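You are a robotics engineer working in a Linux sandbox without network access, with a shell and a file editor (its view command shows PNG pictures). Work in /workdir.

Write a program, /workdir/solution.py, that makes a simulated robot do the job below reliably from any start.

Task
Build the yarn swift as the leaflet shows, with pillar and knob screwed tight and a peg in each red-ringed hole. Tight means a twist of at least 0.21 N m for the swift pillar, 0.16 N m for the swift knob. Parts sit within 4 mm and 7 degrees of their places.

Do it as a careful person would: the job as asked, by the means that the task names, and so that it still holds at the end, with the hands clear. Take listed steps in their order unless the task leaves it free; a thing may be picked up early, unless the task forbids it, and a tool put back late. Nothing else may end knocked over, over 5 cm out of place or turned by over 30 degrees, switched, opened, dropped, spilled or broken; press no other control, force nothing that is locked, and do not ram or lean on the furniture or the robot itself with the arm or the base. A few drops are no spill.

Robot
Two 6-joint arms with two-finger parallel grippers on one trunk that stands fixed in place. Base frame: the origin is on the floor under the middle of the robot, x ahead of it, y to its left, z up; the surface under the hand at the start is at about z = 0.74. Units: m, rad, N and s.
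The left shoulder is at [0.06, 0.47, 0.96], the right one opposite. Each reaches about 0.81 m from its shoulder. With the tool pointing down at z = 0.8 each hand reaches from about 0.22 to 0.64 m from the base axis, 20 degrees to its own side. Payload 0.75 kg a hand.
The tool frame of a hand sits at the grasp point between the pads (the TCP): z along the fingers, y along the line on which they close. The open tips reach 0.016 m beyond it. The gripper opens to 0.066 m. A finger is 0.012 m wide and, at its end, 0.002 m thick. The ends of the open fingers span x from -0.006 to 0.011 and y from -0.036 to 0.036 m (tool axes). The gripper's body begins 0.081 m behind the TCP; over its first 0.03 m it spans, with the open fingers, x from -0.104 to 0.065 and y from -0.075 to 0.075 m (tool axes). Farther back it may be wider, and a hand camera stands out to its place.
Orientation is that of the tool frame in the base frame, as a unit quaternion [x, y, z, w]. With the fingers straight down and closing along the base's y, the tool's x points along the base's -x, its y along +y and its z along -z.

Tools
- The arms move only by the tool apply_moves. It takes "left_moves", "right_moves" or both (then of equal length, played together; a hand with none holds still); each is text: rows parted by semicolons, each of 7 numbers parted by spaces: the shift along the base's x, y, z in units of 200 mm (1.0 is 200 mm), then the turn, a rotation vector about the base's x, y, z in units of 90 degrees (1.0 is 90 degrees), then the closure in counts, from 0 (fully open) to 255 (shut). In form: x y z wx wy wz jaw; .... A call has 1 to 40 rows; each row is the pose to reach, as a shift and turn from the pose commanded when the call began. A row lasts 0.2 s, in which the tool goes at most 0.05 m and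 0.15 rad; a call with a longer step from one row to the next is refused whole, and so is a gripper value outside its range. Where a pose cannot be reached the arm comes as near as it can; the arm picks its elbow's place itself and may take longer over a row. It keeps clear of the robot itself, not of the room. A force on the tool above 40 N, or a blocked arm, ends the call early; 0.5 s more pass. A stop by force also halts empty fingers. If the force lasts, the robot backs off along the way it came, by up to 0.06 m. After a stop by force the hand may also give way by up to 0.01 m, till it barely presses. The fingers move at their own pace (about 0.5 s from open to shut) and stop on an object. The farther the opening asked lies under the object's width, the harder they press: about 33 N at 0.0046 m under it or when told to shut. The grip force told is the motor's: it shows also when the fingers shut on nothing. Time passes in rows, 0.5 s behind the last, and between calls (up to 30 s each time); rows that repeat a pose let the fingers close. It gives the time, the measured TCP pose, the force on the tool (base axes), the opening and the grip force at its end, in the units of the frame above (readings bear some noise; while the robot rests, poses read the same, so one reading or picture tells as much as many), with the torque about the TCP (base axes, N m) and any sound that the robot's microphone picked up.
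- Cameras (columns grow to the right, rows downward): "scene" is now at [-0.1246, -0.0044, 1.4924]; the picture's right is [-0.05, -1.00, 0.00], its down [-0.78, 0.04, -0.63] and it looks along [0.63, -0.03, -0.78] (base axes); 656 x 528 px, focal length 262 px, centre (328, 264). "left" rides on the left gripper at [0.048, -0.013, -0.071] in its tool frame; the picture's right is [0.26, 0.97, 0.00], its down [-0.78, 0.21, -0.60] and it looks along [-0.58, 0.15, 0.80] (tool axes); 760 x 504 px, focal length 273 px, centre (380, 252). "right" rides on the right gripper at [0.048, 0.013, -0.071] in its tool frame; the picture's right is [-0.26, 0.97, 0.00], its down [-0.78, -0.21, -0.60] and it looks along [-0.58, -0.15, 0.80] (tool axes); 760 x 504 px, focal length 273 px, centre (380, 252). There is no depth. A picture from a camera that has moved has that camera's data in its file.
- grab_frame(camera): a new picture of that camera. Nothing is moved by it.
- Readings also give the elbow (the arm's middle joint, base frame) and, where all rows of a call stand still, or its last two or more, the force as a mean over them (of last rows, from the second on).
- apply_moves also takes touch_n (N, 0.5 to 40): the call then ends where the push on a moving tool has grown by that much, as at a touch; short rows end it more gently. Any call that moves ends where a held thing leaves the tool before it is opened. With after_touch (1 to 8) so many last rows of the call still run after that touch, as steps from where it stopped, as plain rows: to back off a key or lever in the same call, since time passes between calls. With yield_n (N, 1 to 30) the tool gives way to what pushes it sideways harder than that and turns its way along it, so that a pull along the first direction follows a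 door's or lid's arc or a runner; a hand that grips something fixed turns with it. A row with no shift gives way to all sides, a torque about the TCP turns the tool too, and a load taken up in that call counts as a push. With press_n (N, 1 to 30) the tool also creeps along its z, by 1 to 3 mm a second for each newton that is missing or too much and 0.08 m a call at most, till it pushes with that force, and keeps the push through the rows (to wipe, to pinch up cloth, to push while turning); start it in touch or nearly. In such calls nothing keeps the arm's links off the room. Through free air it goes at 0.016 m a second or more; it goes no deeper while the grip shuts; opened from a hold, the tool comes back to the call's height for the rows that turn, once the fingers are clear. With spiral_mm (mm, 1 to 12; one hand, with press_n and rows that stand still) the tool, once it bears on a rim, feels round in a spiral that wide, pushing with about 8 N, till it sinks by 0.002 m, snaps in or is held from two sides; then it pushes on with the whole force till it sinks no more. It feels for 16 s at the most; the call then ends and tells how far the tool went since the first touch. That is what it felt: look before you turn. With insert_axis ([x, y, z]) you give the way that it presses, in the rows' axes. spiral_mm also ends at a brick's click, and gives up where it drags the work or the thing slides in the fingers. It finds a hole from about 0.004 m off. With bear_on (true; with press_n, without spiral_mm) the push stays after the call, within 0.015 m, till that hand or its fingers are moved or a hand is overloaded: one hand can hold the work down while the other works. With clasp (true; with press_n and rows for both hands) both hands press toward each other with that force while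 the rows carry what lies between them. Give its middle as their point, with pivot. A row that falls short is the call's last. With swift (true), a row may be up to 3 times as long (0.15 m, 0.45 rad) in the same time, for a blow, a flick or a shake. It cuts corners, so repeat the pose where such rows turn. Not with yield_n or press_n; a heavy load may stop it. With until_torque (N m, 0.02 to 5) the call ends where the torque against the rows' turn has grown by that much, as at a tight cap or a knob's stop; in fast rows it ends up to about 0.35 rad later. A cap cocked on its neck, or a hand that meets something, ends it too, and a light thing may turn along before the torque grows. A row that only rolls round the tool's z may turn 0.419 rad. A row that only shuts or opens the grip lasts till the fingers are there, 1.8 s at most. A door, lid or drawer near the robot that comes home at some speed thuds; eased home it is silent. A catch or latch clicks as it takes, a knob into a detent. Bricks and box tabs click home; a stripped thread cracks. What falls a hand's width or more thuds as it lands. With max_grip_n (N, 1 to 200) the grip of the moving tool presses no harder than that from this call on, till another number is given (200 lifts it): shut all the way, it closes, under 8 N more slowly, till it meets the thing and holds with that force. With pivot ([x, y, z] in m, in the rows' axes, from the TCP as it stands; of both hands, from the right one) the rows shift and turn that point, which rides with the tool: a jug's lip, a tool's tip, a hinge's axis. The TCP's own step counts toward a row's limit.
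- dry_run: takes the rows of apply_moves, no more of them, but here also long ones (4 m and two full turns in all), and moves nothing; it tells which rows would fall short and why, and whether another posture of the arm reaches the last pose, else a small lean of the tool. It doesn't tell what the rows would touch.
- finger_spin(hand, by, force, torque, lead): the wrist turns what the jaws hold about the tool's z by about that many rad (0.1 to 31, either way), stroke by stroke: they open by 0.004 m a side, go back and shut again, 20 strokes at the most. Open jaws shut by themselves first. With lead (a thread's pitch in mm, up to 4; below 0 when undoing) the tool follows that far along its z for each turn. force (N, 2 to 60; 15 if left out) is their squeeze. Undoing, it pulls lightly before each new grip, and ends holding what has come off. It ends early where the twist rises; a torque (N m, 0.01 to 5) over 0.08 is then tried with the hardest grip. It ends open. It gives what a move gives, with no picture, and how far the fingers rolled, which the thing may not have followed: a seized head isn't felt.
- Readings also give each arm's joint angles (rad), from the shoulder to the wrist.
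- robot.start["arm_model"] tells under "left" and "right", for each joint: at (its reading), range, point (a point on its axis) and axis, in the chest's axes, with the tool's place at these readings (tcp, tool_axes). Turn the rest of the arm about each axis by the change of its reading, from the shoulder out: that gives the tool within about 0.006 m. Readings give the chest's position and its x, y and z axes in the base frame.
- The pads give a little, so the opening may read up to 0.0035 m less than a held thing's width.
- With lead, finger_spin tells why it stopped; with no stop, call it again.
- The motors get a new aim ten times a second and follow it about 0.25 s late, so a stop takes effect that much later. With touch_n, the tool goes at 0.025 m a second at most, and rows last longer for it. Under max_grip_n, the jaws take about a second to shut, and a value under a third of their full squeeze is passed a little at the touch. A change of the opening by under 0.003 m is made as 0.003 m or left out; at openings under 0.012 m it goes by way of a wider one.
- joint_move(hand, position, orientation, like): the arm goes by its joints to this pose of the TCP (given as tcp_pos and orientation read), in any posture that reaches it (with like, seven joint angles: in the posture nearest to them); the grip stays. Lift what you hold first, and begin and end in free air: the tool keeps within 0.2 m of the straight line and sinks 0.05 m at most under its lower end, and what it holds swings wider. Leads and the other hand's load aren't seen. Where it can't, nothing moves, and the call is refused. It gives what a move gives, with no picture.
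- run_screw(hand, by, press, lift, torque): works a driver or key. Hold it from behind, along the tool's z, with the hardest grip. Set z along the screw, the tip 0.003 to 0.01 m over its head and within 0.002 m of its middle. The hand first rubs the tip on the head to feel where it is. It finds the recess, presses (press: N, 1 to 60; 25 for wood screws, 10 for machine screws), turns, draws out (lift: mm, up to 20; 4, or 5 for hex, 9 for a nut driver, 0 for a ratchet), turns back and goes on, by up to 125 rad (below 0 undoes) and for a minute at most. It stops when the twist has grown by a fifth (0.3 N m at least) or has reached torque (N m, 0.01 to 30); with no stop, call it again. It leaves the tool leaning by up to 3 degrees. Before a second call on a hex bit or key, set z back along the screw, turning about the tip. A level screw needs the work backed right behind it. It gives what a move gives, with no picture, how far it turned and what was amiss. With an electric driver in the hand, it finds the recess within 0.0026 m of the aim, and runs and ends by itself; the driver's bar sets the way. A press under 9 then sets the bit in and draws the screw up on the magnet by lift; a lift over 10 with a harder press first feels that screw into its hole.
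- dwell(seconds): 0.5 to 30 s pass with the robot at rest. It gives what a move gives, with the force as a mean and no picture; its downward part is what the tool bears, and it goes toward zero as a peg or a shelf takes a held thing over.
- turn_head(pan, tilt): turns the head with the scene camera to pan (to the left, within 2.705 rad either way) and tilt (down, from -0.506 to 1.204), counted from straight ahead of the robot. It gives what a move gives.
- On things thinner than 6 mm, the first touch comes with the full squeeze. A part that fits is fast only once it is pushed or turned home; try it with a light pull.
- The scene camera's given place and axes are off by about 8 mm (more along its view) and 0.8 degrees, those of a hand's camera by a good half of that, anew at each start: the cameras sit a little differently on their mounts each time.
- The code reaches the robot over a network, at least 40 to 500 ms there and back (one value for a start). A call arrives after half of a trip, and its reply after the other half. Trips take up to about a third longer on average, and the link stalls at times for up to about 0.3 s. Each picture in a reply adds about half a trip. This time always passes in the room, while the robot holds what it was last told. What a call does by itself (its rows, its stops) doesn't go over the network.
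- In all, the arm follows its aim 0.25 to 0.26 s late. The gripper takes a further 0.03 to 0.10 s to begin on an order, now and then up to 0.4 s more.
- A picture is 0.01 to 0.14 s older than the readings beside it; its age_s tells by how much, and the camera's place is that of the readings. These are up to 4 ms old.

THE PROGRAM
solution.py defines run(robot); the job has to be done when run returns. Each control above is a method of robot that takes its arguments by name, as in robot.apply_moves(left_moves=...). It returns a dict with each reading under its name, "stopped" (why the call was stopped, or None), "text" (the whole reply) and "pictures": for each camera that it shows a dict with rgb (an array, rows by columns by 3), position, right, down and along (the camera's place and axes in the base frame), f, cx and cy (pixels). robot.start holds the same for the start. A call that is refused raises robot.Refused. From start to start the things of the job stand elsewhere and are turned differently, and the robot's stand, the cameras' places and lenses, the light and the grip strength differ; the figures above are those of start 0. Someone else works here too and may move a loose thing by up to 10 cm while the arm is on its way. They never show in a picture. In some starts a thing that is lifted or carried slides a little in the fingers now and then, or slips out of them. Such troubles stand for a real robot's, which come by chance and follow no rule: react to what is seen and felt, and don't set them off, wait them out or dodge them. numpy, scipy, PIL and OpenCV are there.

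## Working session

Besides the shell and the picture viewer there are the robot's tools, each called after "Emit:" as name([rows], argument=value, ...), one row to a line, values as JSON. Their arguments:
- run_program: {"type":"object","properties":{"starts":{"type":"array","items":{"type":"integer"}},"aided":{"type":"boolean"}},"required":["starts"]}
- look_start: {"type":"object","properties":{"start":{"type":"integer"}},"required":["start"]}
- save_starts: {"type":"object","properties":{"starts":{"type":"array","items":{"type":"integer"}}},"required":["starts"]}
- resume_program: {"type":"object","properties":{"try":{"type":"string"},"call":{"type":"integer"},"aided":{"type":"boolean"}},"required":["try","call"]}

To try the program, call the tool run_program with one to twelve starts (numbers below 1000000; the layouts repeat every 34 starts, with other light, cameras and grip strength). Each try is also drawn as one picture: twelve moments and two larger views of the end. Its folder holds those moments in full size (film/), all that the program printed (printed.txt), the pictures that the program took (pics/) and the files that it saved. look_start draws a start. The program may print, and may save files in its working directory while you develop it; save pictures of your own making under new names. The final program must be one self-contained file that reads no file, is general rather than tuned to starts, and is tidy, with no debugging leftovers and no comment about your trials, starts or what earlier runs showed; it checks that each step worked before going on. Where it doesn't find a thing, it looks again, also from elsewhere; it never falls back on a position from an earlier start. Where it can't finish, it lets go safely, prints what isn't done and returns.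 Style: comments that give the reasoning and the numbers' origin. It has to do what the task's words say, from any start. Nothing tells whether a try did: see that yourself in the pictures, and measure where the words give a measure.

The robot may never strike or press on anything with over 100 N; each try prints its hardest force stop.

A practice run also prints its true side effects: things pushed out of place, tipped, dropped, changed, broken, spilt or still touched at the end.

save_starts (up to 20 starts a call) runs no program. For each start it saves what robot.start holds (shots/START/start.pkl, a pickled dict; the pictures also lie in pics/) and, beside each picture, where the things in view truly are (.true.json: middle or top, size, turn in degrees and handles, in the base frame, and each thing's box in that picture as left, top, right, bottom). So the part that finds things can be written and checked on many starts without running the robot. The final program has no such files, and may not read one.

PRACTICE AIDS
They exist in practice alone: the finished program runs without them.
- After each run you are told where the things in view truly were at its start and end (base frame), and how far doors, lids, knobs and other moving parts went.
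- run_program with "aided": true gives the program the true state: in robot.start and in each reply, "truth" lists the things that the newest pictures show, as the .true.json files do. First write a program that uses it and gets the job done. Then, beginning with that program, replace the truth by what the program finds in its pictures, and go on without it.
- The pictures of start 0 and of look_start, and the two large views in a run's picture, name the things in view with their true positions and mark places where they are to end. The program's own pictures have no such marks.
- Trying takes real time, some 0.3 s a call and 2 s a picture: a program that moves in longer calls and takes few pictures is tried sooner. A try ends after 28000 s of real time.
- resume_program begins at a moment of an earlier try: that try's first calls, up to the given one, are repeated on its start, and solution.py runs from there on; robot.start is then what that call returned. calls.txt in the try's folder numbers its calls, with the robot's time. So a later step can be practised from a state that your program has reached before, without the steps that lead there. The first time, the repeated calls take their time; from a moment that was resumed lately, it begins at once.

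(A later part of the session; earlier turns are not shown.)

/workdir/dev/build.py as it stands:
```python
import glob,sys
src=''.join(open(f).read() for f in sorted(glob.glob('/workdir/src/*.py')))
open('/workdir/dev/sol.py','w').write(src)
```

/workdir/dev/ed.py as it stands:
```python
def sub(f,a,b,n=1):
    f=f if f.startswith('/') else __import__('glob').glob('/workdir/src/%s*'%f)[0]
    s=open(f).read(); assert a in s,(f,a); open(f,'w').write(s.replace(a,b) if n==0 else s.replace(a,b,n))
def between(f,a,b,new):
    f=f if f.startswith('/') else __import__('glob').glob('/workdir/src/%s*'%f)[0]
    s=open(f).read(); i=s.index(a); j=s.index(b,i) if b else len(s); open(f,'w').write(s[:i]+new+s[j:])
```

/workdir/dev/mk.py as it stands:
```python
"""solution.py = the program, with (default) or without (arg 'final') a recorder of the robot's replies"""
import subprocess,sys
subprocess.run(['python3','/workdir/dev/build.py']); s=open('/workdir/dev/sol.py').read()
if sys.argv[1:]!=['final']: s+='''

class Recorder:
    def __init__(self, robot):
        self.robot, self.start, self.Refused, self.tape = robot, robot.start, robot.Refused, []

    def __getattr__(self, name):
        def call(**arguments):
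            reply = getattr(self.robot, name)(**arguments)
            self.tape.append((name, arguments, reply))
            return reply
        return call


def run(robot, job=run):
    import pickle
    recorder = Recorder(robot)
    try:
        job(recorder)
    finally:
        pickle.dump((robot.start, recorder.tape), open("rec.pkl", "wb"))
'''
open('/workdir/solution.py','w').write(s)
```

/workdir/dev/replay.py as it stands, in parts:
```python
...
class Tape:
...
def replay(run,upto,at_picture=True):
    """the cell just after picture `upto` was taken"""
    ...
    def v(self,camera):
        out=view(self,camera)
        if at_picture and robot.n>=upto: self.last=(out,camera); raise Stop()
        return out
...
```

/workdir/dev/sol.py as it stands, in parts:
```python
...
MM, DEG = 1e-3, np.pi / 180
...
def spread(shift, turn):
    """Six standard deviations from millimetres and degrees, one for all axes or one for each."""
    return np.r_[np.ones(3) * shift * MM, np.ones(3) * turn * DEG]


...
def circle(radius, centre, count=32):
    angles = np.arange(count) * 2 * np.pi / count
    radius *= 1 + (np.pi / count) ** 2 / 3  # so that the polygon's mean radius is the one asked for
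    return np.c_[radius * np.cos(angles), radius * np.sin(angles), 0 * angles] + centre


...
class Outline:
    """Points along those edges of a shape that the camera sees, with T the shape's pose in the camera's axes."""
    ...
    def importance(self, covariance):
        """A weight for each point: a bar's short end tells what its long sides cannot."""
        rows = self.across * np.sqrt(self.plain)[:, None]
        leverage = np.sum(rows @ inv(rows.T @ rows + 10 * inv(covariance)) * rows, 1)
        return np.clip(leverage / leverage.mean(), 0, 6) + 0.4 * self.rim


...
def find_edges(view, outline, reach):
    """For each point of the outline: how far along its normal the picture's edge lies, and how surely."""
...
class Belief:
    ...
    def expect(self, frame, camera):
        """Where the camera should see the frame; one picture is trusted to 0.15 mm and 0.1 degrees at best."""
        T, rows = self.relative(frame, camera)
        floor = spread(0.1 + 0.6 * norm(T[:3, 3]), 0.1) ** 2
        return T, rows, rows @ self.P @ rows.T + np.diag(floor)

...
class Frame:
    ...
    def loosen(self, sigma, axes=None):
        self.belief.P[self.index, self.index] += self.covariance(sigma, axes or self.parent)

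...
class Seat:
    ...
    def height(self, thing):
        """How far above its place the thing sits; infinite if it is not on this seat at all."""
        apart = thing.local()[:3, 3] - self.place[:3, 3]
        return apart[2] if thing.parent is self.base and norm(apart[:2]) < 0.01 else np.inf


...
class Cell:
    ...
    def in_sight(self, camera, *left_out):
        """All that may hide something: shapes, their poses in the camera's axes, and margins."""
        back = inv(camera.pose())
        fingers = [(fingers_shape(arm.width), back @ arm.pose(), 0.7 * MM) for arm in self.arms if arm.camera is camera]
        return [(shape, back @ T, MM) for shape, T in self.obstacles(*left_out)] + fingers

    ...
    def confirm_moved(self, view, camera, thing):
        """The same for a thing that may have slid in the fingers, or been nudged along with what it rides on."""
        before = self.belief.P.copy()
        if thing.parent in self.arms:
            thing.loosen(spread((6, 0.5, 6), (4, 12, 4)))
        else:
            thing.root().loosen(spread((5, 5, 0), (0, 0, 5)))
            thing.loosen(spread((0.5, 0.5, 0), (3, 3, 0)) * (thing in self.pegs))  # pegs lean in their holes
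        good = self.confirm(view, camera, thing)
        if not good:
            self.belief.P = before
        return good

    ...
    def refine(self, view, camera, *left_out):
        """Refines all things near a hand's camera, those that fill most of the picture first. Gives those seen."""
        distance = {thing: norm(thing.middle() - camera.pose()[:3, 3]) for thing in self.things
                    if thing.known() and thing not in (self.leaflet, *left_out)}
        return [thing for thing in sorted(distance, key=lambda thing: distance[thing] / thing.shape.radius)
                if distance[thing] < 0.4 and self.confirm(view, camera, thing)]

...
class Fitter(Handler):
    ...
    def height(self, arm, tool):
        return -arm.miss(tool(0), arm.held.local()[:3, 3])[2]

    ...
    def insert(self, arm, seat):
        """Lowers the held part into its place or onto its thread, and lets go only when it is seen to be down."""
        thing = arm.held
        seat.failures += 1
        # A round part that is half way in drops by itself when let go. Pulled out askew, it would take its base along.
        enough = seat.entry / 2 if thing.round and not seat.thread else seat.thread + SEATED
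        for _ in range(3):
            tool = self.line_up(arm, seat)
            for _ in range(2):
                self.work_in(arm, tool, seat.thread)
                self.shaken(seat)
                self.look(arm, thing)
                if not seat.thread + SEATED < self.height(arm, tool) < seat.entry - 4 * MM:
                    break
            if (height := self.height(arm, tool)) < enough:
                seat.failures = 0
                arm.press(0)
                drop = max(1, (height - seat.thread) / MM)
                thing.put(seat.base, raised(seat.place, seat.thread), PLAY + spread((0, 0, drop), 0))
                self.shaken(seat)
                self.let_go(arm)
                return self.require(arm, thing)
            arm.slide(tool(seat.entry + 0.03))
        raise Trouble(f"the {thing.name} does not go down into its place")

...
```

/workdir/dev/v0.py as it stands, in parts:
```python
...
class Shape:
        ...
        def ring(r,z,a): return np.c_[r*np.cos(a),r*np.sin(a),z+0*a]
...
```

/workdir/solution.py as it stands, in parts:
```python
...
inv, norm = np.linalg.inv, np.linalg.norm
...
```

```bash
cd /workdir; export OMP_NUM_THREADS=1; grep -A1 "sunk" runs/0{34,36,37,38,39,40}*/log.txt | grep look | python3 -c "
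import sys,re
for l in sys.stdin:
    it=re.findall(r'(\*\*)?(\??\w+) (\d+)/(\d+)/(\d+) z',l); d={n:(st,s,f,c) for st,n,s,f,c in it}
    if 'upper' in d and d['upper'][0] and l.count('upper')>1: print(l[:40],d['upper'])
"
cd dev; python3 - <<'E'
from ed import sub
sub('50','''            thing.loosen(spread((6, 0.5, 6), (4, 12, 4)))
''','''            slide = min(6, thing.shape.radius / MM / 9)  # a small part cannot slide far without falling out
            thing.loosen(spread((slide, 0.5, slide), (4, 12, 4)))
''')
sub('75','''            if (height := self.height(arm, tool)) < enough:
''','''            # A peg in its hole is at times not recognised, and is then checked once the fingers are off it.
            if (height := self.height(arm, tool)) < enough and (thing.sure or thing in self.pegs):
''')
E
python3 build.py; cat replay.py | head -40; ls ../runs/040_start83/st | sed -n '48,56p'
```

```text
runs/039_start91/log.txt-   look 505 l * ('**', '64', '33', '72')
runs/039_start91/log.txt-   look 516 l * ('**', '64', '34', '77')
runs/039_start91/log.txt-   look 631 l * ('**', '78', '46', '91')
runs/039_start91/log.txt-   look 698 l * ('**', '59', '7', '86')
runs/039_start91/log.txt-   look 706 l * ('**', '61', '7', '88')
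"""replays a recorded try offline; stops at a given call"""
from ex import *
class Stop(BaseException): pass
class Refused(Exception): pass
class Tape:
    def __init__(s,run,upto):
        s.start,s.tape=pickle.load(open('/workdir/runs/%s/rec.pkl'%run,'rb')); s.k=0; s.upto=upto; s.Refused=Refused
    def __getattr__(s,name):
        if name.startswith('__'): raise AttributeError(name)
        def call(**kw):
            if s.k>=s.upto: raise Stop()
            n,k,out=s.tape[s.k]
            if n!=name and name=='joint_move': raise Refused('refused')
            s.k+=1
            if n!=name: print('DIVERGED at',s.k,n,name); raise Stop()
            return out
        return call
CELLS=[]
after(Builder,'__init__',lambda s,o,*a:CELLS.append(s))
def replay(run,upto,at_picture=True):
    """the cell just after picture `upto` was taken"""
    os.makedirs('/tmp/rp',exist_ok=True); os.chdir('/tmp/rp')
    f='/workdir/runs/%s/st/%03d.pkl'%(run,upto)
    if at_picture and os.path.exists(f):
        c,pic,camera=pickle.load(open(f,'rb')); c._seen=[]; c.robot.__dict__.update(pic=pic,n=upto); c.last=(View(pic),camera)
        for t,n in zip(c.things,make_things(Room(Belief()))): t.shape,t.balls,t.grips,t.rests,t.approaches=n.shape,n.balls,n.grips,n.rests,n.approaches
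        return c
    robot=Rec(Tape(run,upto)); view=Cell.view
    def v(self,camera):
        out=view(self,camera)
        if at_picture and robot.n>=upto: self.last=(out,camera); raise Stop()
        return out
    Cell.view=v
    try: sol.run(robot)
    except Stop: pass
    finally: Cell.view=view
    flush()
    return CELLS[-1]
246.pkl
250.pkl
254.pkl
257.pkl
270.pkl
274.pkl
282.pkl
285.pkl
290.pkl
```

```bash
cd /workdir; export OMP_NUM_THREADS=1; for f in runs/0{36,37,38,39,40}*/log.txt; do awk '/>> clasp.*bearing ring/{on=1;printf "\n%s %s ", substr(FILENAME,6,11), $9} /Done|>> clasp.*(arm|foot|pillar|knob|peg)/{on=0} on&&/shut/{printf " S "} on&&/sunk/{printf "."} on&&/look/{ if (match($0,/ring [0-9]+\/[0-9]+/)) printf "%s ", substr($0,RSTART+5,RLENGTH-5)}' $f | cut -c1-110 | head -4; done | grep .; cd dev; cat > t83.py <<'E'
from replay import *
c=replay('040_start83',254); v,cam=c.last
c.refine(v,cam); print(c.confirm_moved(v,cam,c.ring))
T,_,cov=c.belief.expect(c.ring,cam); o=Outline(v,c.ring.shape,T,c.in_sight(cam,c.ring)); off,w,col=find_edges(v,o,2)
im=np.clip(v.image*120,0,255).astype(np.uint8)[...,::-1]; k=8; x0,y0=(o.pixels.min(0)-15).astype(int); x1,y1=(o.pixels.max(0)+15).astype(int)
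im=cv2.resize(im[y0:y1,x0:x1].copy(),None,fx=k,fy=k,interpolation=cv2.INTER_CUBIC)
for p,n,a,b in zip(o.pixels,o.normals,off,w): cv2.circle(im,tuple(((p-(x0,y0)+.5)*k).astype(int)),2,(0,255,0) if b>0 and abs(a)<1.2 else (0,0,255),-1)
cv2.imwrite('/tmp/a.png',im); print(o.importance(cov).round(1)[::6])
E
python3 t83.py
```

```text
036_start35 0 97/96 99/98  S 84/88 88/87 96/95 .97/96 99/98 
036_start37 20 92/88 91/84  S 98/98 94/89 92/91 
036_start37 20 90/87 97/95  S 87/82 80/72 84/82 ..59/61 99/98 
036_start39 0 93/92 98/97  S 93/94 91/88 91/88 .94/91 98/96 
036_start41 20 100/99 99/99  S 95/95 96/94 94/92 .93/86 99/98 
036_start43 0 92/91 98/97  S 94/95 95/92 97/95 .80/71 100/98 
036_start44 20 94/90 90/90 95/94  S 96/94 99/98 99/98 ...99/97 99/98 
036_start47 20 93/93 95/93  S 99/99 97/95 95/95 ..98/97 100/98 
036_start50 35 84/78 85/77  S 100/98 96/96 93/91 ..93/88 99/98 
036_start56 35 79/80 77/78  S 100/98 89/87 90/84 ..67/71 99/98 
036_start59 35 85/83 82/76  S 100/98 89/80 89/82 ...95/92 99/98 
036_start70 20 97/94 99/98  S 96/97 94/94 98/97 .97/95 99/97 
036_start88 20 95/93 99/99  S 96/95 95/90 99/97 .97/93 99/98 
037_start10 20 97/95 99/98  S 95/96 87/82 87/81 .84/76 99/98 
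037_start48 0 92/92 97/96  S 88/85 97/95 99/98 .99/98 100/99 
037_start52 20 100/99 97/96  S 89/90 96/94 97/95 ....48/50 87/84 81/77 .90/86 99/98 
037_start53 20 8/7 36/34 16/16 
037_start53 20 97/96 98/96  S 94/94 82/80 88/80 .83/77 99/98 
037_start62 35 75/77 70/68  S 100/98 96/95 89/88 .95/90 99/98 
037_start71 20 87/84 95/94  S 92/92 97/94 96/93 
037_start71 20 99/98 96/95 98/96  S 94/92 90/88 94/94 .91/87 99/98 
037_start93 35 87/85 84/82  S 100/98 97/94 96/91 ..92/90 99/98 
038_start55 20 85/84 79/76  S 99/98 92/90 95/94 .88/86 99/97 
038_start66 35 75/68 80/69  S 98/96 98/95 90/82 ...96/95 99/98 
038_start86 20 92/89 96/94  S 92/92 95/93 96/95 .94/93 99/97 
039_start91 0 86/84 91/90 94/92  S 89/89 78/74 81/80 ..88/88 99/98 
040_start12 20 92/89 0/0 16/14 0/0 
040_start12 35 85/84 79/80  S 100/98 97/94 94/93 ..100/97 99/98 
040_start83 35 95/90 97/95  S 79/67 50/46 62/50 ...17/11 52/25 55/55 34/24 46/44 0/1 0/0 4/1 0/19 0/38 0/31 64
040_start83 20 6/0 5/5 0/0 0/37 57/67 0/2 0/0 21/21 26/37 0/17 0/0 0/0 69/65 
040_start83 20 0/0 47/33 21/20 10/4 21/17 7/6 0/36 56/48 0/72 0/0 0/11 0/26 0/17 0/0 14/17 65/54 
True
[2.5 2.4 2.6 2.1 1.9 1.9 1.6 1.5 1.5 1.5 1.6 1.9 2.4 2.5 1.3 1.4 1.5 0.4 0.3 0.3 0.3 0.3 0.3 0.3 0.3 0.3 0.4 1.5 1.3 1.2 1.2 0.7 0.8 1.6 0.8 0.8 0.8 1.2 1.1 0.7 0.7]
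```

View /tmp/a.png

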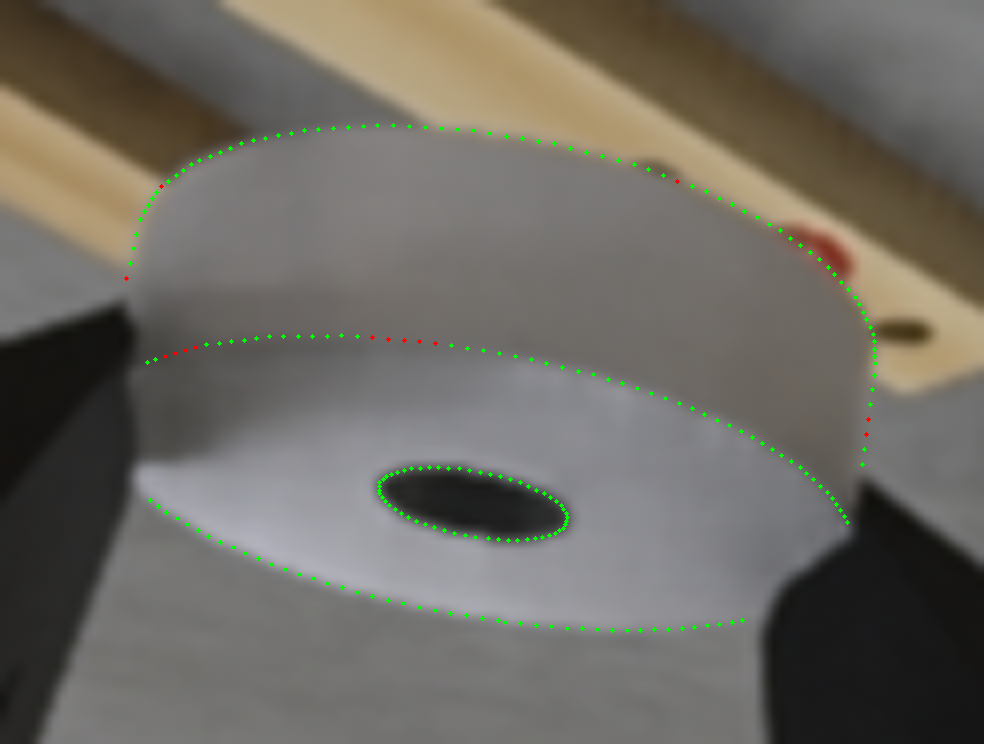

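```bash
cd /workdir; python3 dev/mk.py final; cp -r src src_041; grep -c -i "recorder\|pickle\|open(" solution.py; tail -32 solution.py; awk 'length>120' solution.py | wc -l
```

```text
0
    def attempt(self, step):
        """True if the step came off in one of several tries, each from a fresh look at the table."""
        for again in range(8):
            try:
                if again:
                    self.free_hands()
                if again % 4 == 3:
                    self.start_afresh()
                self.take_stock()
                step()
                return True
            except Exception as trouble:  # after a refused call or a failed fit, too, the hands have to be freed
                print(f"Trouble: {trouble}.")
        return False

    def withdraw(self):
        for _ in range(4):
            try:
                self.free_hands()
                return self.park(*self.arms)
            except Exception as trouble:
                print(f"Trouble: {trouble}.")


def run(robot):
    robot.turn_head(pan=0.0, tilt=0.85)
    builder = Builder(robot)
    steps = builder.steps()
    while steps and builder.attempt(steps[0][1]):
        print(f"Done: {steps.pop(0)[0]}.")
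    builder.withdraw()
    print("Not done: " + ", ".join(name for name, _ in steps) + "." if steps else "The yarn swift is built.")
0
```

Emit:
run_program(starts=[94,95,97,98,99,101,102,103,105,106,107,117])

```text
start 94: the program ran to its end; ended at 999 s after 646 calls; force stops 0; side effects: none; picture: runs/041_start94/film.png
truly, at the start (base frame, m): 
truly, at the end (base frame, m): studded swift foot middle [0.397, -0.081, 0.757], turned -43.0 degrees; cross foot middle [0.397, -0.081, 0.751], turned 48.0 degrees; swift arm middle [0.397, -0.081, 0.83], turned 2.0 degrees; swift arm middle [0.397, -0.081, 0.83], turned 92.0 degrees; yarn peg middle [0.511, -0.077, 0.872], turned -70.0 degrees; yarn peg middle [0.284, -0.085, 0.872], turned -73.0 degrees; yarn peg middle [0.392, 0.033, 0.872], turned -101.0 degrees; yarn peg middle [0.402, -0.195, 0.872], turned 179.0 degrees; swift pillar middle [0.397, -0.081, 0.807], turned 39.0 degrees; swift knob middle [0.397, -0.081, 0.852], turned 28.0 degrees; peg block middle [0.537, 0.29, 0.75], turned -94.0 degrees
Trouble: the right arm did not get there: stopped in row 6 (right hand): the held thing left the tool; the commanded pose is now the measured one.
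Done: the feet crossed.
Done: the pillar screwed tight.
Done: the ring put on.
Done: the lower arm put on.
Done: the upper arm put on.
Done: the knob screwed tight.
Done: the arms set to their angle.
Done: the pegs put in.
Done: the arms' angle checked.
The yarn swift is built.

start 95: the program ran to its end; ended at 935 s after 662 calls; force stops 0; side effects: none; picture: runs/041_start95/film.png
truly, at the start (base frame, m): 
truly, at the end (base frame, m): studded swift foot middle [0.402, -0.277, 0.757], turned -130.0 degrees; cross foot middle [0.403, -0.277, 0.751], turned -40.0 degrees; swift arm middle [0.402, -0.277, 0.83], turned -87.0 degrees; swift arm middle [0.402, -0.277, 0.83], turned 3.0 degrees; yarn peg middle [0.395, -0.164, 0.872], turned -40.0 degrees; yarn peg middle [0.408, -0.391, 0.872], turned 151.0 degrees; yarn peg middle [0.288, -0.284, 0.872], turned -163.0 degrees; yarn peg middle [0.515, -0.271, 0.872], turned -125.0 degrees; swift pillar middle [0.402, -0.277, 0.807], turned 99.0 degrees; swift knob middle [0.402, -0.277, 0.852], turned -150.0 degrees
Done: the feet crossed.
Done: the pillar screwed tight.
Done: the ring put on.
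Done: the lower arm put on.
Done: the upper arm put on.
Done: the knob screwed tight.
Done: the arms set to their angle.
Trouble: the right camera does not show the peg 2 where it should be.
Done: the pegs put in.
Done: the arms' angle checked.
The yarn swift is built.

start 97: the program ran to its end; ended at 1222 s after 677 calls; force stops 0; side effects: none; picture: runs/041_start97/film.png
truly, at the start (base frame, m): studded swift foot middle [0.489, -0.159, 0.757], turned 86.0 degrees; cross foot middle [0.576, -0.551, 0.751], turned -26.0 degrees; bearing ring middle [0.557, 0.249, 0.744], turned 13.0 degrees; swift arm middle [0.473, -0.332, 0.749], turned 3.0 degrees; swift arm middle [0.521, -0.409, 0.749], turned 5.0 degrees; yarn peg middle [0.469, 0.213, 0.793], turned -102.0 degrees; yarn peg middle [0.459, 0.164, 0.793], turned -102.0 degrees; yarn peg middle [0.449, 0.115, 0.793], turned -102.0 degrees; yarn peg middle [0.439, 0.066, 0.793], turned -102.0 degrees; swift pillar middle [0.397, -0.076, 0.756], turned 46.0 degrees; swift knob middle [0.528, 0.409, 0.752], turned 76.0 degrees; peg block middle [0.454, 0.14, 0.75], turned -102.0 degrees
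truly, at the end (base frame, m): studded swift foot middle [0.397, -0.142, 0.757], turned 95.0 degrees; cross foot middle [0.397, -0.142, 0.751], turned 6.0 degrees; swift arm middle [0.397, -0.142, 0.83], turned -39.0 degrees; swift arm middle [0.397, -0.142, 0.83], turned 51.0 degrees; yarn peg middle [0.324, -0.23, 0.872], turned -24.0 degrees; yarn peg middle [0.469, -0.054, 0.872], turned -51.0 degrees; yarn peg middle [0.308, -0.07, 0.872], turned -158.0 degrees; yarn peg middle [0.485, -0.214, 0.872], turned -146.0 degrees; swift pillar middle [0.397, -0.142, 0.807], turned 155.0 degrees; swift knob middle [0.397, -0.142, 0.852], turned -103.0 degrees
Done: the feet crossed.
Done: the pillar screwed tight.
Done: the ring put on.
Done: the lower arm put on.
Done: the upper arm put on.
Done: the knob screwed tight.
Done: the arms set to their angle.
Trouble: the right camera does not show the peg 3 where it should be.
Done: the pegs put in.
Done: the arms' angle checked.
The yarn swift is built.

start 98: the program ran to its end; ended at 868 s after 583 calls; force stops 0; side effects: none; picture: runs/041_start98/film.png
truly, at the start (base frame, m): studded swift foot middle [0.404, -0.105, 0.757], turned -16.0 degrees; cross foot middle [0.487, -0.489, 0.751], turned 27.0 degrees; bearing ring middle [0.358, 0.013, 0.744], turned -136.0 degrees; swift arm middle [0.398, -0.282, 0.749], turned -7.0 degrees; swift arm middle [0.439, -0.375, 0.749], turned -3.0 degrees; yarn peg middle [0.571, 0.233, 0.793], turned -113.0 degrees; yarn peg middle [0.552, 0.187, 0.793], turned -113.0 degrees; yarn peg middle [0.533, 0.14, 0.793], turned -113.0 degrees; yarn peg middle [0.513, 0.094, 0.793], turned -113.0 degrees; swift pillar middle [0.325, 0.077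, 0.756], turned 8.0 degrees; swift knob middle [0.375, 0.214, 0.752], turned -78.0 degrees; peg block middle [0.542, 0.163, 0.75], turned -113.0 degrees; leaflet middle [0.773, -0.091, 0.873], turned -80.0 degrees
truly, at the end (base frame, m): studded swift foot middle [0.383, -0.132, 0.757], turned -24.0 degrees; cross foot middle [0.383, -0.132, 0.751], turned 67.0 degrees; swift arm middle [0.383, -0.132, 0.83], turned 21.0 degrees; swift arm middle [0.383, -0.132, 0.83], turned 111.0 degrees; yarn peg middle [0.49, -0.092, 0.872], turned -66.0 degrees; yarn peg middle [0.343, -0.026, 0.872], turned -146.0 degrees; yarn peg middle [0.276, -0.172, 0.872], turned 143.0 degrees; yarn peg middle [0.423, -0.239, 0.872], turned -37.0 degrees; swift pillar middle [0.383, -0.132, 0.807], turned 101.0 degrees; swift knob middle [0.383, -0.132, 0.852], turned 33.0 degrees
Done: the feet crossed.
Done: the pillar screwed tight.
Done: the ring put on.
Done: the lower arm put on.
Done: the upper arm put on.
Done: the knob screwed tight.
Done: the arms set to their angle.
Done: the pegs put in.
Done: the arms' angle checked.
The yarn swift is built.

start 99: the program ran to its end; ended at 937 s after 651 calls; force stops 0; side effects: none; picture: runs/041_start99/film.png
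truly, at the start (base frame, m): 
truly, at the end (base frame, m): studded swift foot middle [0.397, -0.064, 0.757], turned 54.0 degrees; cross foot middle [0.397, -0.064, 0.751], turned 144.0 degrees; swift arm middle [0.397, -0.064, 0.83], turned -81.0 degrees; swift arm middle [0.397, -0.064, 0.83], turned -172.0 degrees; yarn peg middle [0.415, -0.176, 0.872], turned -35.0 degrees; yarn peg middle [0.379, 0.049, 0.872], turned -98.0 degrees; yarn peg middle [0.284, -0.08, 0.872], turned 111.0 degrees; yarn peg middle [0.509, -0.047, 0.872], turned 157.0 degrees; swift pillar middle [0.397, -0.064, 0.807], turned 43.0 degrees; swift knob middle [0.397, -0.064, 0.852], turned 86.0 degrees; peg block middle [0.563, 0.278, 0.75], turned -99.0 degrees
Done: the feet crossed.
Done: the pillar screwed tight.
Done: the ring put on.
Done: the lower arm put on.
Done: the upper arm put on.
Done: the knob screwed tight.
Done: the arms set to their angle.
Done: the pegs put in.
Done: the arms' angle checked.
The yarn swift is built.

start 101: the program ran to its end; ended at 971 s after 609 calls; force stops 0; side effects: none; picture: runs/041_start101/film.png
truly, at the start (base frame, m): studded swift foot middle [0.459, -0.079, 0.757], turned -13.0 degrees; cross foot middle [0.519, -0.445, 0.751], turned 15.0 degrees; bearing ring middle [0.549, 0.086, 0.744], turned -12.0 degrees; swift arm middle [0.423, -0.241, 0.749], turned -172.0 degrees; swift arm middle [0.447, -0.337, 0.749], turned 4.0 degrees; yarn peg middle [0.52, 0.397, 0.793], turned -85.0 degrees; yarn peg middle [0.525, 0.347, 0.793], turned -85.0 degrees; yarn peg middle [0.529, 0.297, 0.793], turned -85.0 degrees; yarn peg middle [0.534, 0.247, 0.793], turned -85.0 degrees; swift pillar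 middle [0.368, 0.106, 0.756], turned 60.0 degrees; swift knob middle [0.39, 0.189, 0.752], turned -134.0 degrees; peg block middle [0.527, 0.322, 0.75], turned -85.0 degrees
truly, at the end (base frame, m): studded swift foot middle [0.376, -0.079, 0.757], turned 147.0 degrees; cross foot middle [0.376, -0.079, 0.751], turned 58.0 degrees; swift arm middle [0.376, -0.079, 0.83], turned -168.0 degrees; swift arm middle [0.376, -0.079, 0.83], turned 102.0 degrees; yarn peg middle [0.4, -0.191, 0.872], turned -21.0 degrees; yarn peg middle [0.265, -0.102, 0.872], turned -63.0 degrees; yarn peg middle [0.353, 0.032, 0.872], turned -30.0 degrees; yarn peg middle [0.488, -0.056, 0.872], turned 164.0 degrees; swift pillar middle [0.376, -0.079, 0.807], turned 33.0 degrees; swift knob middle [0.376, -0.079, 0.852], turned -28.0 degrees; peg block middle [0.524, 0.322, 0.75], turned -85.0 degrees
Done: the feet crossed.
Done: the pillar screwed tight.
Done: the ring put on.
Done: the lower arm put on.
Done: the upper arm put on.
Done: the knob screwed tight.
Done: the arms set to their angle.
Done: the pegs put in.
Done: the arms' angle checked.
The yarn swift is built.

start 102: the program ran to its end; ended at 1015 s after 708 calls; force stops 0; side effects: none; picture: runs/041_start102/film.png
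truly, at the start (base frame, m): studded swift foot middle [0.486, -0.092, 0.757], turned -106.0 degrees; cross foot middle [0.535, -0.444, 0.751], turned 25.0 degrees; bearing ring middle [0.531, 0.363, 0.744], turned -52.0 degrees; swift arm middle [0.635, -0.111, 0.749], turned -101.0 degrees; swift arm middle [0.54, -0.322, 0.749], turned 2.0 degrees; yarn peg middle [0.717, 0.29, 0.793], turned -127.0 degrees; yarn peg middle [0.687, 0.25, 0.793], turned -127.0 degrees; yarn peg middle [0.657, 0.209, 0.793], turned -127.0 degrees; yarn peg middle [0.627, 0.169, 0.793], turned -127.0 degrees; swift pillar middle [0.475, 0.109, 0.756], turned 151.0 degrees; swift knob middle [0.41, 0.235, 0.752], turned 153.0 degrees; peg block middle [0.672, 0.23, 0.75], turned -127.0 degrees
truly, at the end (base frame, m): studded swift foot middle [0.432, -0.104, 0.757], turned 178.0 degrees; cross foot middle [0.432, -0.104, 0.751], turned -91.0 degrees; swift arm middle [0.432, -0.104, 0.83], turned -138.0 degrees; swift arm middle [0.431, -0.104, 0.83], turned -48.0 degrees; yarn peg middle [0.347, -0.18, 0.872], turned -111.0 degrees; yarn peg middle [0.516, -0.028, 0.872], turned -127.0 degrees; yarn peg middle [0.507, -0.189, 0.872], turned -154.0 degrees; yarn peg middle [0.355, -0.019, 0.872], turned -169.0 degrees; swift pillar middle [0.432, -0.104, 0.807], turned 101.0 degrees; swift knob middle [0.432, -0.104, 0.852], turned 1.0 degrees
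Done: the feet crossed.
Done: the pillar screwed tight.
Done: the ring put on.
Done: the lower arm put on.
Trouble: the right camera does not show the lower arm where it should be.
Done: the upper arm put on.
Done: the knob screwed tight.
Done: the arms set to their angle.
Done: the pegs put in.
Done: the arms' angle checked.
The yarn swift is built.

start 103: the program ran to its end; ended at 1045 s after 670 calls; force stops 0; side effects: none; picture: runs/041_start103/film.png
truly, at the start (base frame, m): 
truly, at the end (base frame, m): studded swift foot middle [0.371, -0.046, 0.757], turned -121.0 degrees; cross foot middle [0.372, -0.045, 0.751], turned 149.0 degrees; swift arm middle [0.372, -0.045, 0.83], turned 106.0 degrees; swift arm middle [0.372, -0.045, 0.83], turned -163.0 degrees; yarn peg middle [0.403, -0.155, 0.872], turned -45.0 degrees; yarn peg middle [0.48, -0.013, 0.872], turned -40.0 degrees; yarn peg middle [0.34, 0.064, 0.872], turned -162.0 degrees; yarn peg middle [0.262, -0.078, 0.872], turned 139.0 degrees; swift pillar middle [0.371, -0.046, 0.807], turned 63.0 degrees; swift knob middle [0.371, -0.046, 0.852], turned -110.0 degrees; peg block middle [0.475, 0.299, 0.75], turned -124.0 degrees
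Done: the feet crossed.
Done: the pillar screwed tight.
Done: the ring put on.
Done: the lower arm put on.
Trouble: the right arm did not get there: stopped in row 6 (right hand): the held thing left the tool; the commanded pose is now the measured one.
Done: the upper arm put on.
Done: the knob screwed tight.
Done: the arms set to their angle.
Done: the pegs put in.
Done: the arms' angle checked.
The yarn swift is built.

start 105: the program ran to its end; ended at 1138 s after 711 calls; force stops 0; side effects: none; picture: runs/041_start105/film.png
truly, at the start (base frame, m): studded swift foot middle [0.574, -0.142, 0.757], turned 132.0 degrees; cross foot middle [0.558, -0.505, 0.751], turned -2.0 degrees; swift arm middle [0.611, -0.58, 0.749], turned -175.0 degrees; swift arm middle [0.565, -0.331, 0.749], turned 21.0 degrees; yarn peg middle [0.571, 0.281, 0.793], turned -94.0 degrees; yarn peg middle [0.568, 0.231, 0.793], turned -94.0 degrees; yarn peg middle [0.564, 0.181, 0.793], turned -94.0 degrees; yarn peg middle [0.56, 0.131, 0.793], turned -94.0 degrees; swift pillar middle [0.452, 0.328, 0.756], turned 114.0 degrees; swift knob middle [0.343, -0.066, 0.752], turned 122.0 degrees
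truly, at the end (base frame, m): studded swift foot middle [0.437, -0.102, 0.757], turned -115.0 degrees; cross foot middle [0.438, -0.102, 0.751], turned 156.0 degrees; swift arm middle [0.437, -0.103, 0.83], turned -72.0 degrees; swift arm middle [0.437, -0.103, 0.83], turned 18.0 degrees; yarn peg middle [0.329, -0.138, 0.872], turned -59.0 degrees; yarn peg middle [0.473, -0.211, 0.872], turned 120.0 degrees; yarn peg middle [0.546, -0.068, 0.872], turned -131.0 degrees; yarn peg middle [0.401, 0.005, 0.872], turned -117.0 degrees; swift pillar middle [0.437, -0.102, 0.807], turned 56.0 degrees; swift knob middle [0.437, -0.102, 0.852], turned 91.0 degrees
Done: the feet crossed.
Done: the pillar screwed tight.
Done: the ring put on.
Done: the lower arm put on.
Done: the upper arm put on.
Done: the knob screwed tight.
Done: the arms set to their angle.
Done: the pegs put in.
Done: the arms' angle checked.
The yarn swift is built.

start 106: the program ran to its end; ended at 1114 s after 684 calls; force stops 0; side effects: none; picture: runs/041_start106/film.png
truly, at the start (base frame, m): studded swift foot middle [0.422, 0.009, 0.757], turned -106.0 degrees; cross foot middle [0.378, -0.375, 0.751], turned 22.0 degrees; bearing ring middle [0.571, 0.546, 0.744], turned -44.0 degrees; swift arm middle [0.416, -0.188, 0.749], turned -15.0 degrees; swift arm middle [0.45, -0.28, 0.749], turned 0.0 degrees; yarn peg middle [0.427, 0.38, 0.793], turned -90.0 degrees; yarn peg middle [0.428, 0.33, 0.793], turned -90.0 degrees; yarn peg middle [0.428, 0.28, 0.793], turned -90.0 degrees; yarn peg middle [0.428, 0.23, 0.793], turned -90.0 degrees; swift pillar middle [0.565, 0.148, 0.756], turned 73.0 degrees; swift knob middle [0.34, 0.313, 0.752], turned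 -124.0 degrees; peg block middle [0.428, 0.305, 0.75], turned -90.0 degrees
truly, at the end (base frame, m): studded swift foot middle [0.358, 0.055, 0.757], turned 40.0 degrees; cross foot middle [0.358, 0.055, 0.751], turned -50.0 degrees; swift arm middle [0.358, 0.055, 0.83], turned -93.0 degrees; swift arm middle [0.358, 0.055, 0.83], turned 176.0 degrees; yarn peg middle [0.353, -0.059, 0.872], turned -63.0 degrees; yarn peg middle [0.472, 0.047, 0.872], turned -47.0 degrees; yarn peg middle [0.244, 0.062, 0.872], turned -62.0 degrees; yarn peg middle [0.364, 0.168, 0.872], turned 28.0 degrees; swift pillar middle [0.358, 0.055, 0.807], turned 157.0 degrees; swift knob middle [0.358, 0.055, 0.852], turned -125.0 degrees; peg block middle [0.426, 0.306, 0.75], turned -91.0 degrees
Done: the feet crossed.
Done: the pillar screwed tight.
Done: the ring put on.
Done: the lower arm put on.
Trouble: the right camera does not show the lower arm where it should be.
Done: the upper arm put on.
Done: the knob screwed tight.
Done: the arms set to their angle.
Done: the pegs put in.
Done: the arms' angle checked.
The yarn swift is built.

start 107: the program ran to its end; ended at 1049 s after 711 calls; force stops 0; side effects: none; picture: runs/041_start107/film.png
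truly, at the start (base frame, m): studded swift foot middle [0.387, -0.013, 0.757], turned 89.0 degrees; cross foot middle [0.462, -0.479, 0.751], turned 20.0 degrees; bearing ring middle [0.302, 0.141, 0.744], turned 3.0 degrees; swift arm middle [0.434, -0.327, 0.749], turned 2.0 degrees; swift arm middle [0.472, -0.384, 0.749], turned 0.0 degrees; yarn peg middle [0.4, 0.383, 0.793], turned -68.0 degrees; yarn peg middle [0.419, 0.336, 0.793], turned -68.0 degrees; yarn peg middle [0.437, 0.29, 0.793], turned -68.0 degrees; yarn peg middle [0.456, 0.243, 0.793], turned -68.0 degrees; swift pillar middle [0.306, 0.346, 0.756], turned -113.0 degrees; swift knob middle [0.454, 0.146, 0.752], turned -117.0 degrees; peg block middle [0.428, 0.313, 0.75], turned -68.0 degrees; leaflet middle [0.692, 0.068, 0.873], turned -84.0 degrees
truly, at the end (base frame, m): studded swift foot middle [0.369, -0.036, 0.757], turned 85.0 degrees; cross foot middle [0.369, -0.036, 0.751], turned 175.0 degrees; swift arm middle [0.369, -0.036, 0.83], turned -51.0 degrees; swift arm middle [0.368, -0.036, 0.83], turned 38.0 degrees; yarn peg middle [0.298, 0.053, 0.872], turned -4.0 degrees; yarn peg middle [0.458, 0.034, 0.872], turned 128.0 degrees; yarn peg middle [0.278, -0.106, 0.872], turned 111.0 degrees; yarn peg middle [0.439, -0.126, 0.872], turned 149.0 degrees; swift pillar middle [0.369, -0.036, 0.807], turned -166.0 degrees; swift knob middle [0.369, -0.036, 0.852], turned -17.0 degrees; peg block middle [0.427, 0.313, 0.75], turned -69.0 degrees
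Trouble: the right arm did not get there: stopped in row 8 (right hand): the held thing left the tool; the commanded pose is now the measured one.
Trouble: the right arm did not get there: stopped in row 5 (right hand): the held thing left the tool; the commanded pose is now the measured one.
Done: the feet crossed.
Done: the pillar screwed tight.
Done: the ring put on.
Done: the lower arm put on.
Done: the upper arm put on.
Done: the knob screwed tight.
Done: the arms set to their angle.
Done: the pegs put in.
Done: the arms' angle checked.
The yarn swift is built.

start 117: the program ran to its end; ended at 1069 s after 703 calls; force stops 0; side effects: none; picture: runs/041_start117/film.png
truly, at the start (base frame, m): studded swift foot middle [0.45, -0.11, 0.757], turned 175.0 degrees; cross foot middle [0.523, -0.361, 0.751], turned 5.0 degrees; bearing ring middle [0.534, 0.002, 0.744], turned -114.0 degrees; swift arm middle [0.466, -0.21, 0.749], turned 8.0 degrees; swift arm middle [0.447, -0.286, 0.749], turned 2.0 degrees; yarn peg middle [0.521, 0.486, 0.793], turned -123.0 degrees; yarn peg middle [0.494, 0.444, 0.793], turned -123.0 degrees; yarn peg middle [0.466, 0.402, 0.793], turned -123.0 degrees; yarn peg middle [0.439, 0.36, 0.793], turned -123.0 degrees; swift pillar middle [0.455, 0.03, 0.756], turned 122.0 degrees; swift knob middle [0.273, 0.419, 0.752], turned 135.0 degrees; peg block middle [0.48, 0.423, 0.75], turned -123.0 degrees
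truly, at the end (base frame, m): studded swift foot middle [0.379, -0.073, 0.757], turned 147.0 degrees; cross foot middle [0.379, -0.073, 0.751], turned 58.0 degrees; swift arm middle [0.379, -0.073, 0.83], turned 13.0 degrees; swift arm middle [0.379, -0.073, 0.83], turned 103.0 degrees; yarn peg middle [0.491, -0.048, 0.872], turned -47.0 degrees; yarn peg middle [0.355, 0.038, 0.872], turned -167.0 degrees; yarn peg middle [0.268, -0.098, 0.872], turned 119.0 degrees; yarn peg middle [0.404, -0.185, 0.872], turned 89.0 degrees; swift pillar middle [0.379, -0.073, 0.807], turned 20.0 degrees; swift knob middle [0.379, -0.073, 0.852], turned -167.0 degrees; peg block middle [0.479, 0.423, 0.75], turned -123.0 degrees
Done: the feet crossed.
Done: the pillar screwed tight.
Done: the ring put on.
Done: the lower arm put on.
Trouble: the right camera does not show the upper arm where it should be.
Done: the upper arm put on.
Done: the knob screwed tight.
Done: the arms set to their angle.
Done: the pegs put in.
Done: the arms' angle checked.
The yarn swift is built.
```

```bash
cd /workdir; cmp solution.py runs/041_start94/solution.py && echo "solution.py is the tested file"; ls runs/041_start94 runs/041_start94/film; head -c 900 runs/041_start94/calls.txt; echo; ls runs/041_start94/pics | head -5; python3 - <<'E'
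import numpy as np
# true end poses as reported: foot, cross, arm, arm (x, y, turn), pegs, pillar, knob
R={94:([(.397,-.081,-43),(.397,-.081,48),(.397,-.081,2),(.397,-.081,92)],[(.511,-.077),(.284,-.085),(.392,.033),(.402,-.195)]),
95:([(.402,-.277,-130),(.403,-.277,-40),(.402,-.277,-87),(.402,-.277,3)],[(.395,-.164),(.408,-.391),(.288,-.284),(.515,-.271)]),
97:([(.397,-.142,95),(.397,-.142,6),(.397,-.142,-39),(.397,-.142,51)],[(.324,-.23),(.469,-.054),(.308,-.07),(.485,-.214)]),
98:([(.383,-.132,-24),(.383,-.132,67),(.383,-.132,21),(.383,-.132,111)],[(.49,-.092),(.343,-.026),(.276,-.172),(.423,-.239)]),
99:([(.397,-.064,54),(.397,-.064,144),(.397,-.064,-81),(.397,-.064,-172)],[(.415,-.176),(.379,.049),(.284,-.08),(.509,-.047)]),
101:([(.376,-.079,147),(.376,-.079,58),(.376,-.079,-168),(.376,-.079,102)],[(.4,-.191),(.265,-.102),(.353,.032),(.488,-.056)]),
102:([(.432,-.104,178),(.432,-.104,-91),(.432,-.104,-138),(.431,-.104,-48)],[(.347,-.18),(.516,-.028),(.507,-.189),(.355,-.019)]),
103:([(.371,-.046,-121),(.372,-.045,149),(.372,-.045,106),(.372,-.045,-163)],[(.403,-.155),(.48,-.013),(.34,.064),(.262,-.078)]),
105:([(.437,-.102,-115),(.438,-.102,156),(.437,-.103,-72),(.437,-.103,18)],[(.329,-.138),(.473,-.211),(.546,-.068),(.401,.005)]),
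106:([(.358,.055,40),(.358,.055,-50),(.358,.055,-93),(.358,.055,176)],[(.353,-.059),(.472,.047),(.244,.062),(.364,.168)]),
107:([(.369,-.036,85),(.369,-.036,175),(.369,-.036,-51),(.368,-.036,38)],[(.298,.053),(.458,.034),(.278,-.106),(.439,-.126)]),
117:([(.379,-.073,147),(.379,-.073,58),(.379,-.073,13),(.379,-.073,103)],[(.491,-.048),(.355,.038),(.268,-.098),(.404,-.185)])}
w=lambda a:(a+90)%180-90
for s,(b,p) in R.items():
    b=np.array(b);p=np.array(p); holes=np.array([a[:2]+k*.114*np.array([np.cos(np.radians(a[2])),np.sin(np.radians(a[2]))]) for a in b[2:] for k in(-1,1)])
    print(s,'angle errors',[int(w(b[i,2]-b[0,2]-t)) for i,t in((1,90),(2,45),(3,135))],'hub mm %.1f'%(1e3*np.linalg.norm(b[:,:2]-b[0,:2],axis=1).max()),'worst peg mm %.1f'%(1e3*np.linalg.norm(holes[:,None]-p,axis=2).min(1).max()))
E
python3 - <<'E'
import cv2,numpy as np
ims=[]
for s in (94,95,97,98,99,101,102,103,105,106,107,117):
    import glob
    f=sorted(glob.glob(f'/workdir/runs/041_start{s}/film/*'))
    im=cv2.imread(f'/workdir/runs/041_start{s}/film.png')[400:600,960:1280]
    full=[x for x in f if 'end' not in x]; im=cv2.imread(full[-1]); h,w=im.shape[:2]
    im=cv2.resize(im[int(.25*h):int(.72*h),int(.22*w):int(.78*w)],(480,324),interpolation=cv2.INTER_CUBIC); cv2.putText(im,str(s),(5,22),0,.8,(0,0,255),2); ims.append(im)
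cv2.imwrite('/tmp/a.png',np.vstack([np.hstack(ims[i:i+3]) for i in range(0,12,3)])); print(full[-1])
E
```

```text
solution.py is the tested file
runs/041_start94:
calls.txt
film
film.png
pics
printed.txt
solution.py

runs/041_start94/film:
00_0s.png
01_31s.png
02_78s.png
03_133s.png
04_184s.png
05_292s.png
06_395s.png
07_590s.png
08_691s.png
09_771s.png
10_910s.png
11_999s.png
1 1.2 s turn_head
2 3.0 s joint_move
3 4.6 s joint_move
4 6.3 s joint_move
5 6.4 s grab_frame
6 12.6 s joint_move
7 14.1 s joint_move
8 15.4 s apply_moves
9 15.5 s grab_frame
10 17.9 s joint_move
11 19.1 s apply_moves
12 19.3 s grab_frame
13 21.1 s joint_move
14 22.5 s apply_moves
15 22.6 s grab_frame
16 24.5 s joint_move
17 25.7 s apply_moves
18 25.9 s grab_frame
19 27.6 s joint_move
20 29.2 s joint_move
21 30.5 s apply_moves
22 30.7 s grab_frame
23 32.6 s joint_move
24 33.8 s apply_moves
25 33.9 s grab_frame
26 35.9 s joint_move
27 37.1 s apply_moves
28 37.3 s grab_frame
29 39.5 s joint_move
30 40.8 s apply_moves
31 40.9 s grab_frame
32 54.5 s apply_moves
33 56.7 s joint_move
34 58.2 s joint_move
35 59.7 s joint_move
36 59.9 s grab_frame
37 62.0 s apply_moves
38 62.1 s grab_frame
39 63.9 s apply_moves
40 65.2 s apply_moves
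41 66.5 s apply_moves
42 67.9 s apply_moves
43 69.7 s apply_mov
000_left.json
000_left.png
000_right.json
000_right.png
000_scene.json
94 angle errors [1, 0, 0] hub mm 0.0 worst peg mm 1.0
95 angle errors [0, -2, -2] hub mm 1.0 worst peg mm 1.3
97 angle errors [1, 1, 1] hub mm 0.0 worst peg mm 1.4
98 angle errors [1, 0, 0] hub mm 0.0 worst peg mm 1.0
99 angle errors [0, 0, -1] hub mm 0.0 worst peg mm 1.4
101 angle errors [1, 0, 0] hub mm 0.0 worst peg mm 0.9
102 angle errors [1, -1, -1] hub mm 1.0 worst peg mm 0.8
103 angle errors [0, 2, 3] hub mm 1.4 worst peg mm 1.7
105 angle errors [1, -2, -2] hub mm 1.0 worst peg mm 0.9
106 angle errors [0, 2, 1] hub mm 0.0 worst peg mm 1.0
107 angle errors [0, -1, -2] hub mm 1.0 worst peg mm 2.2
117 angle errors [1, 1, 1] hub mm 0.0 worst peg mm 1.6
/workdir/runs/041_start117/film/11_1069s.png
```

View /tmp/a.png

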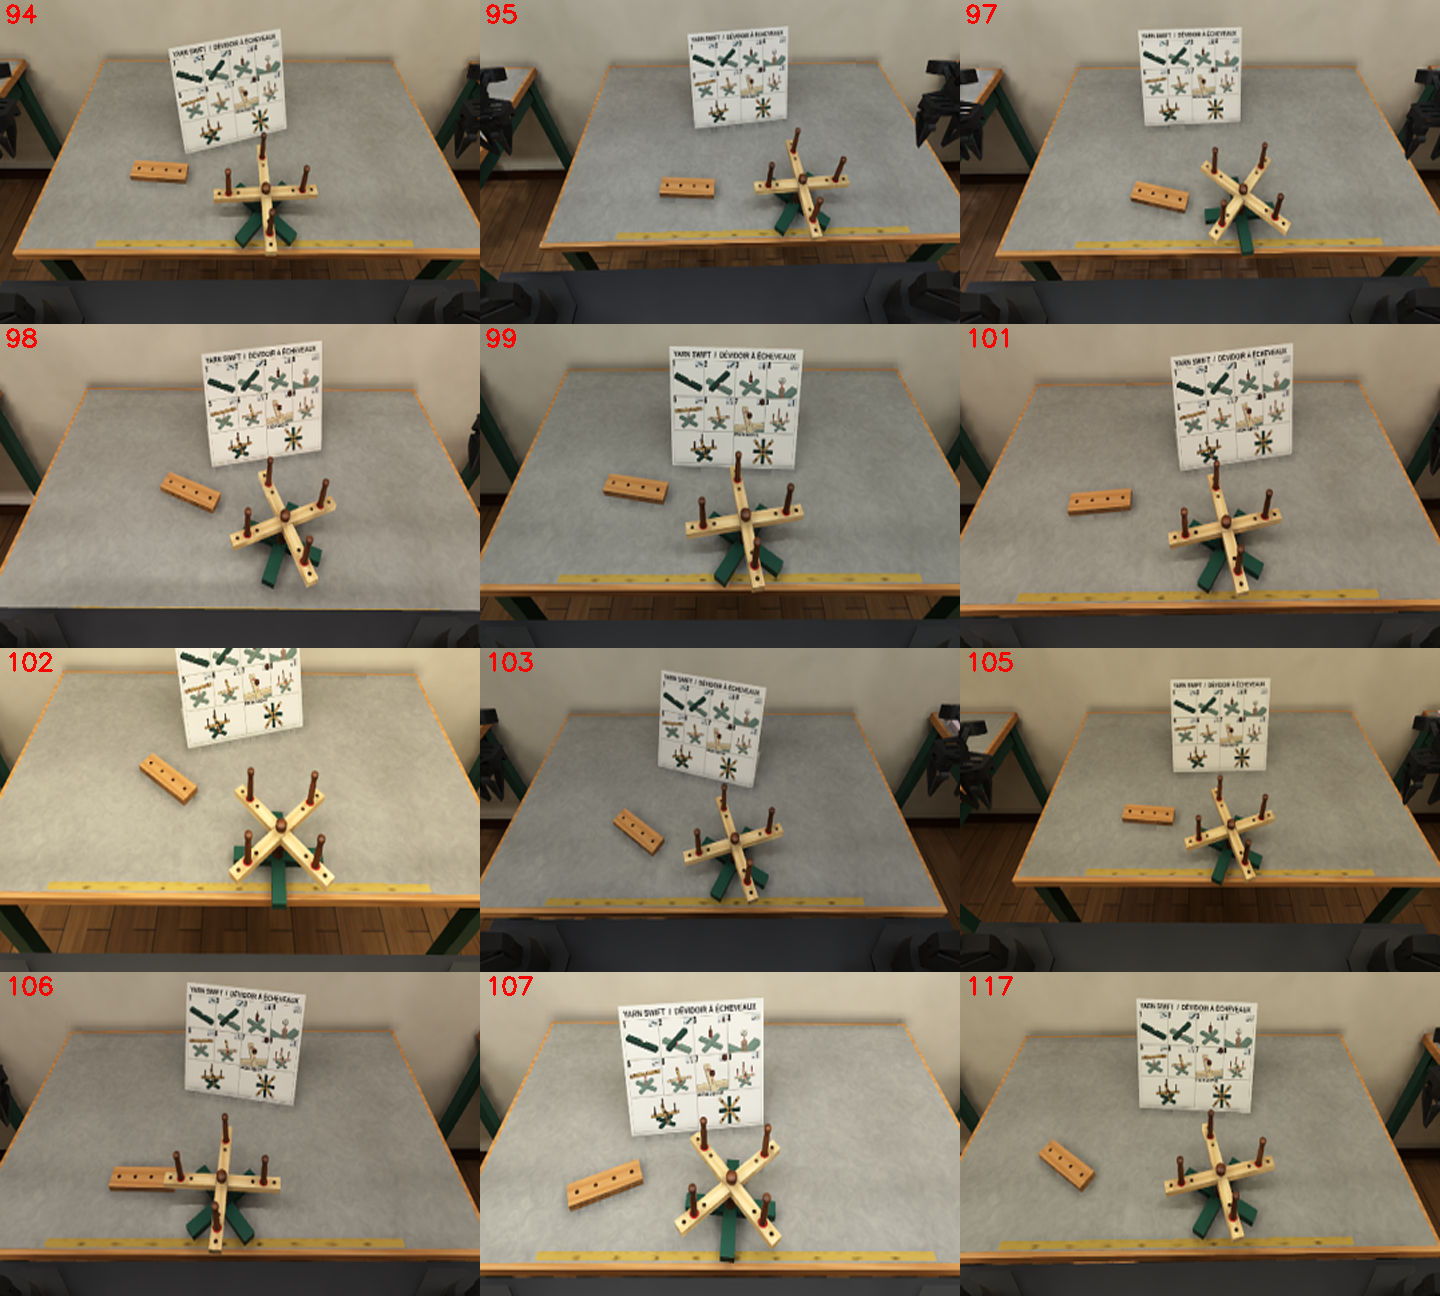

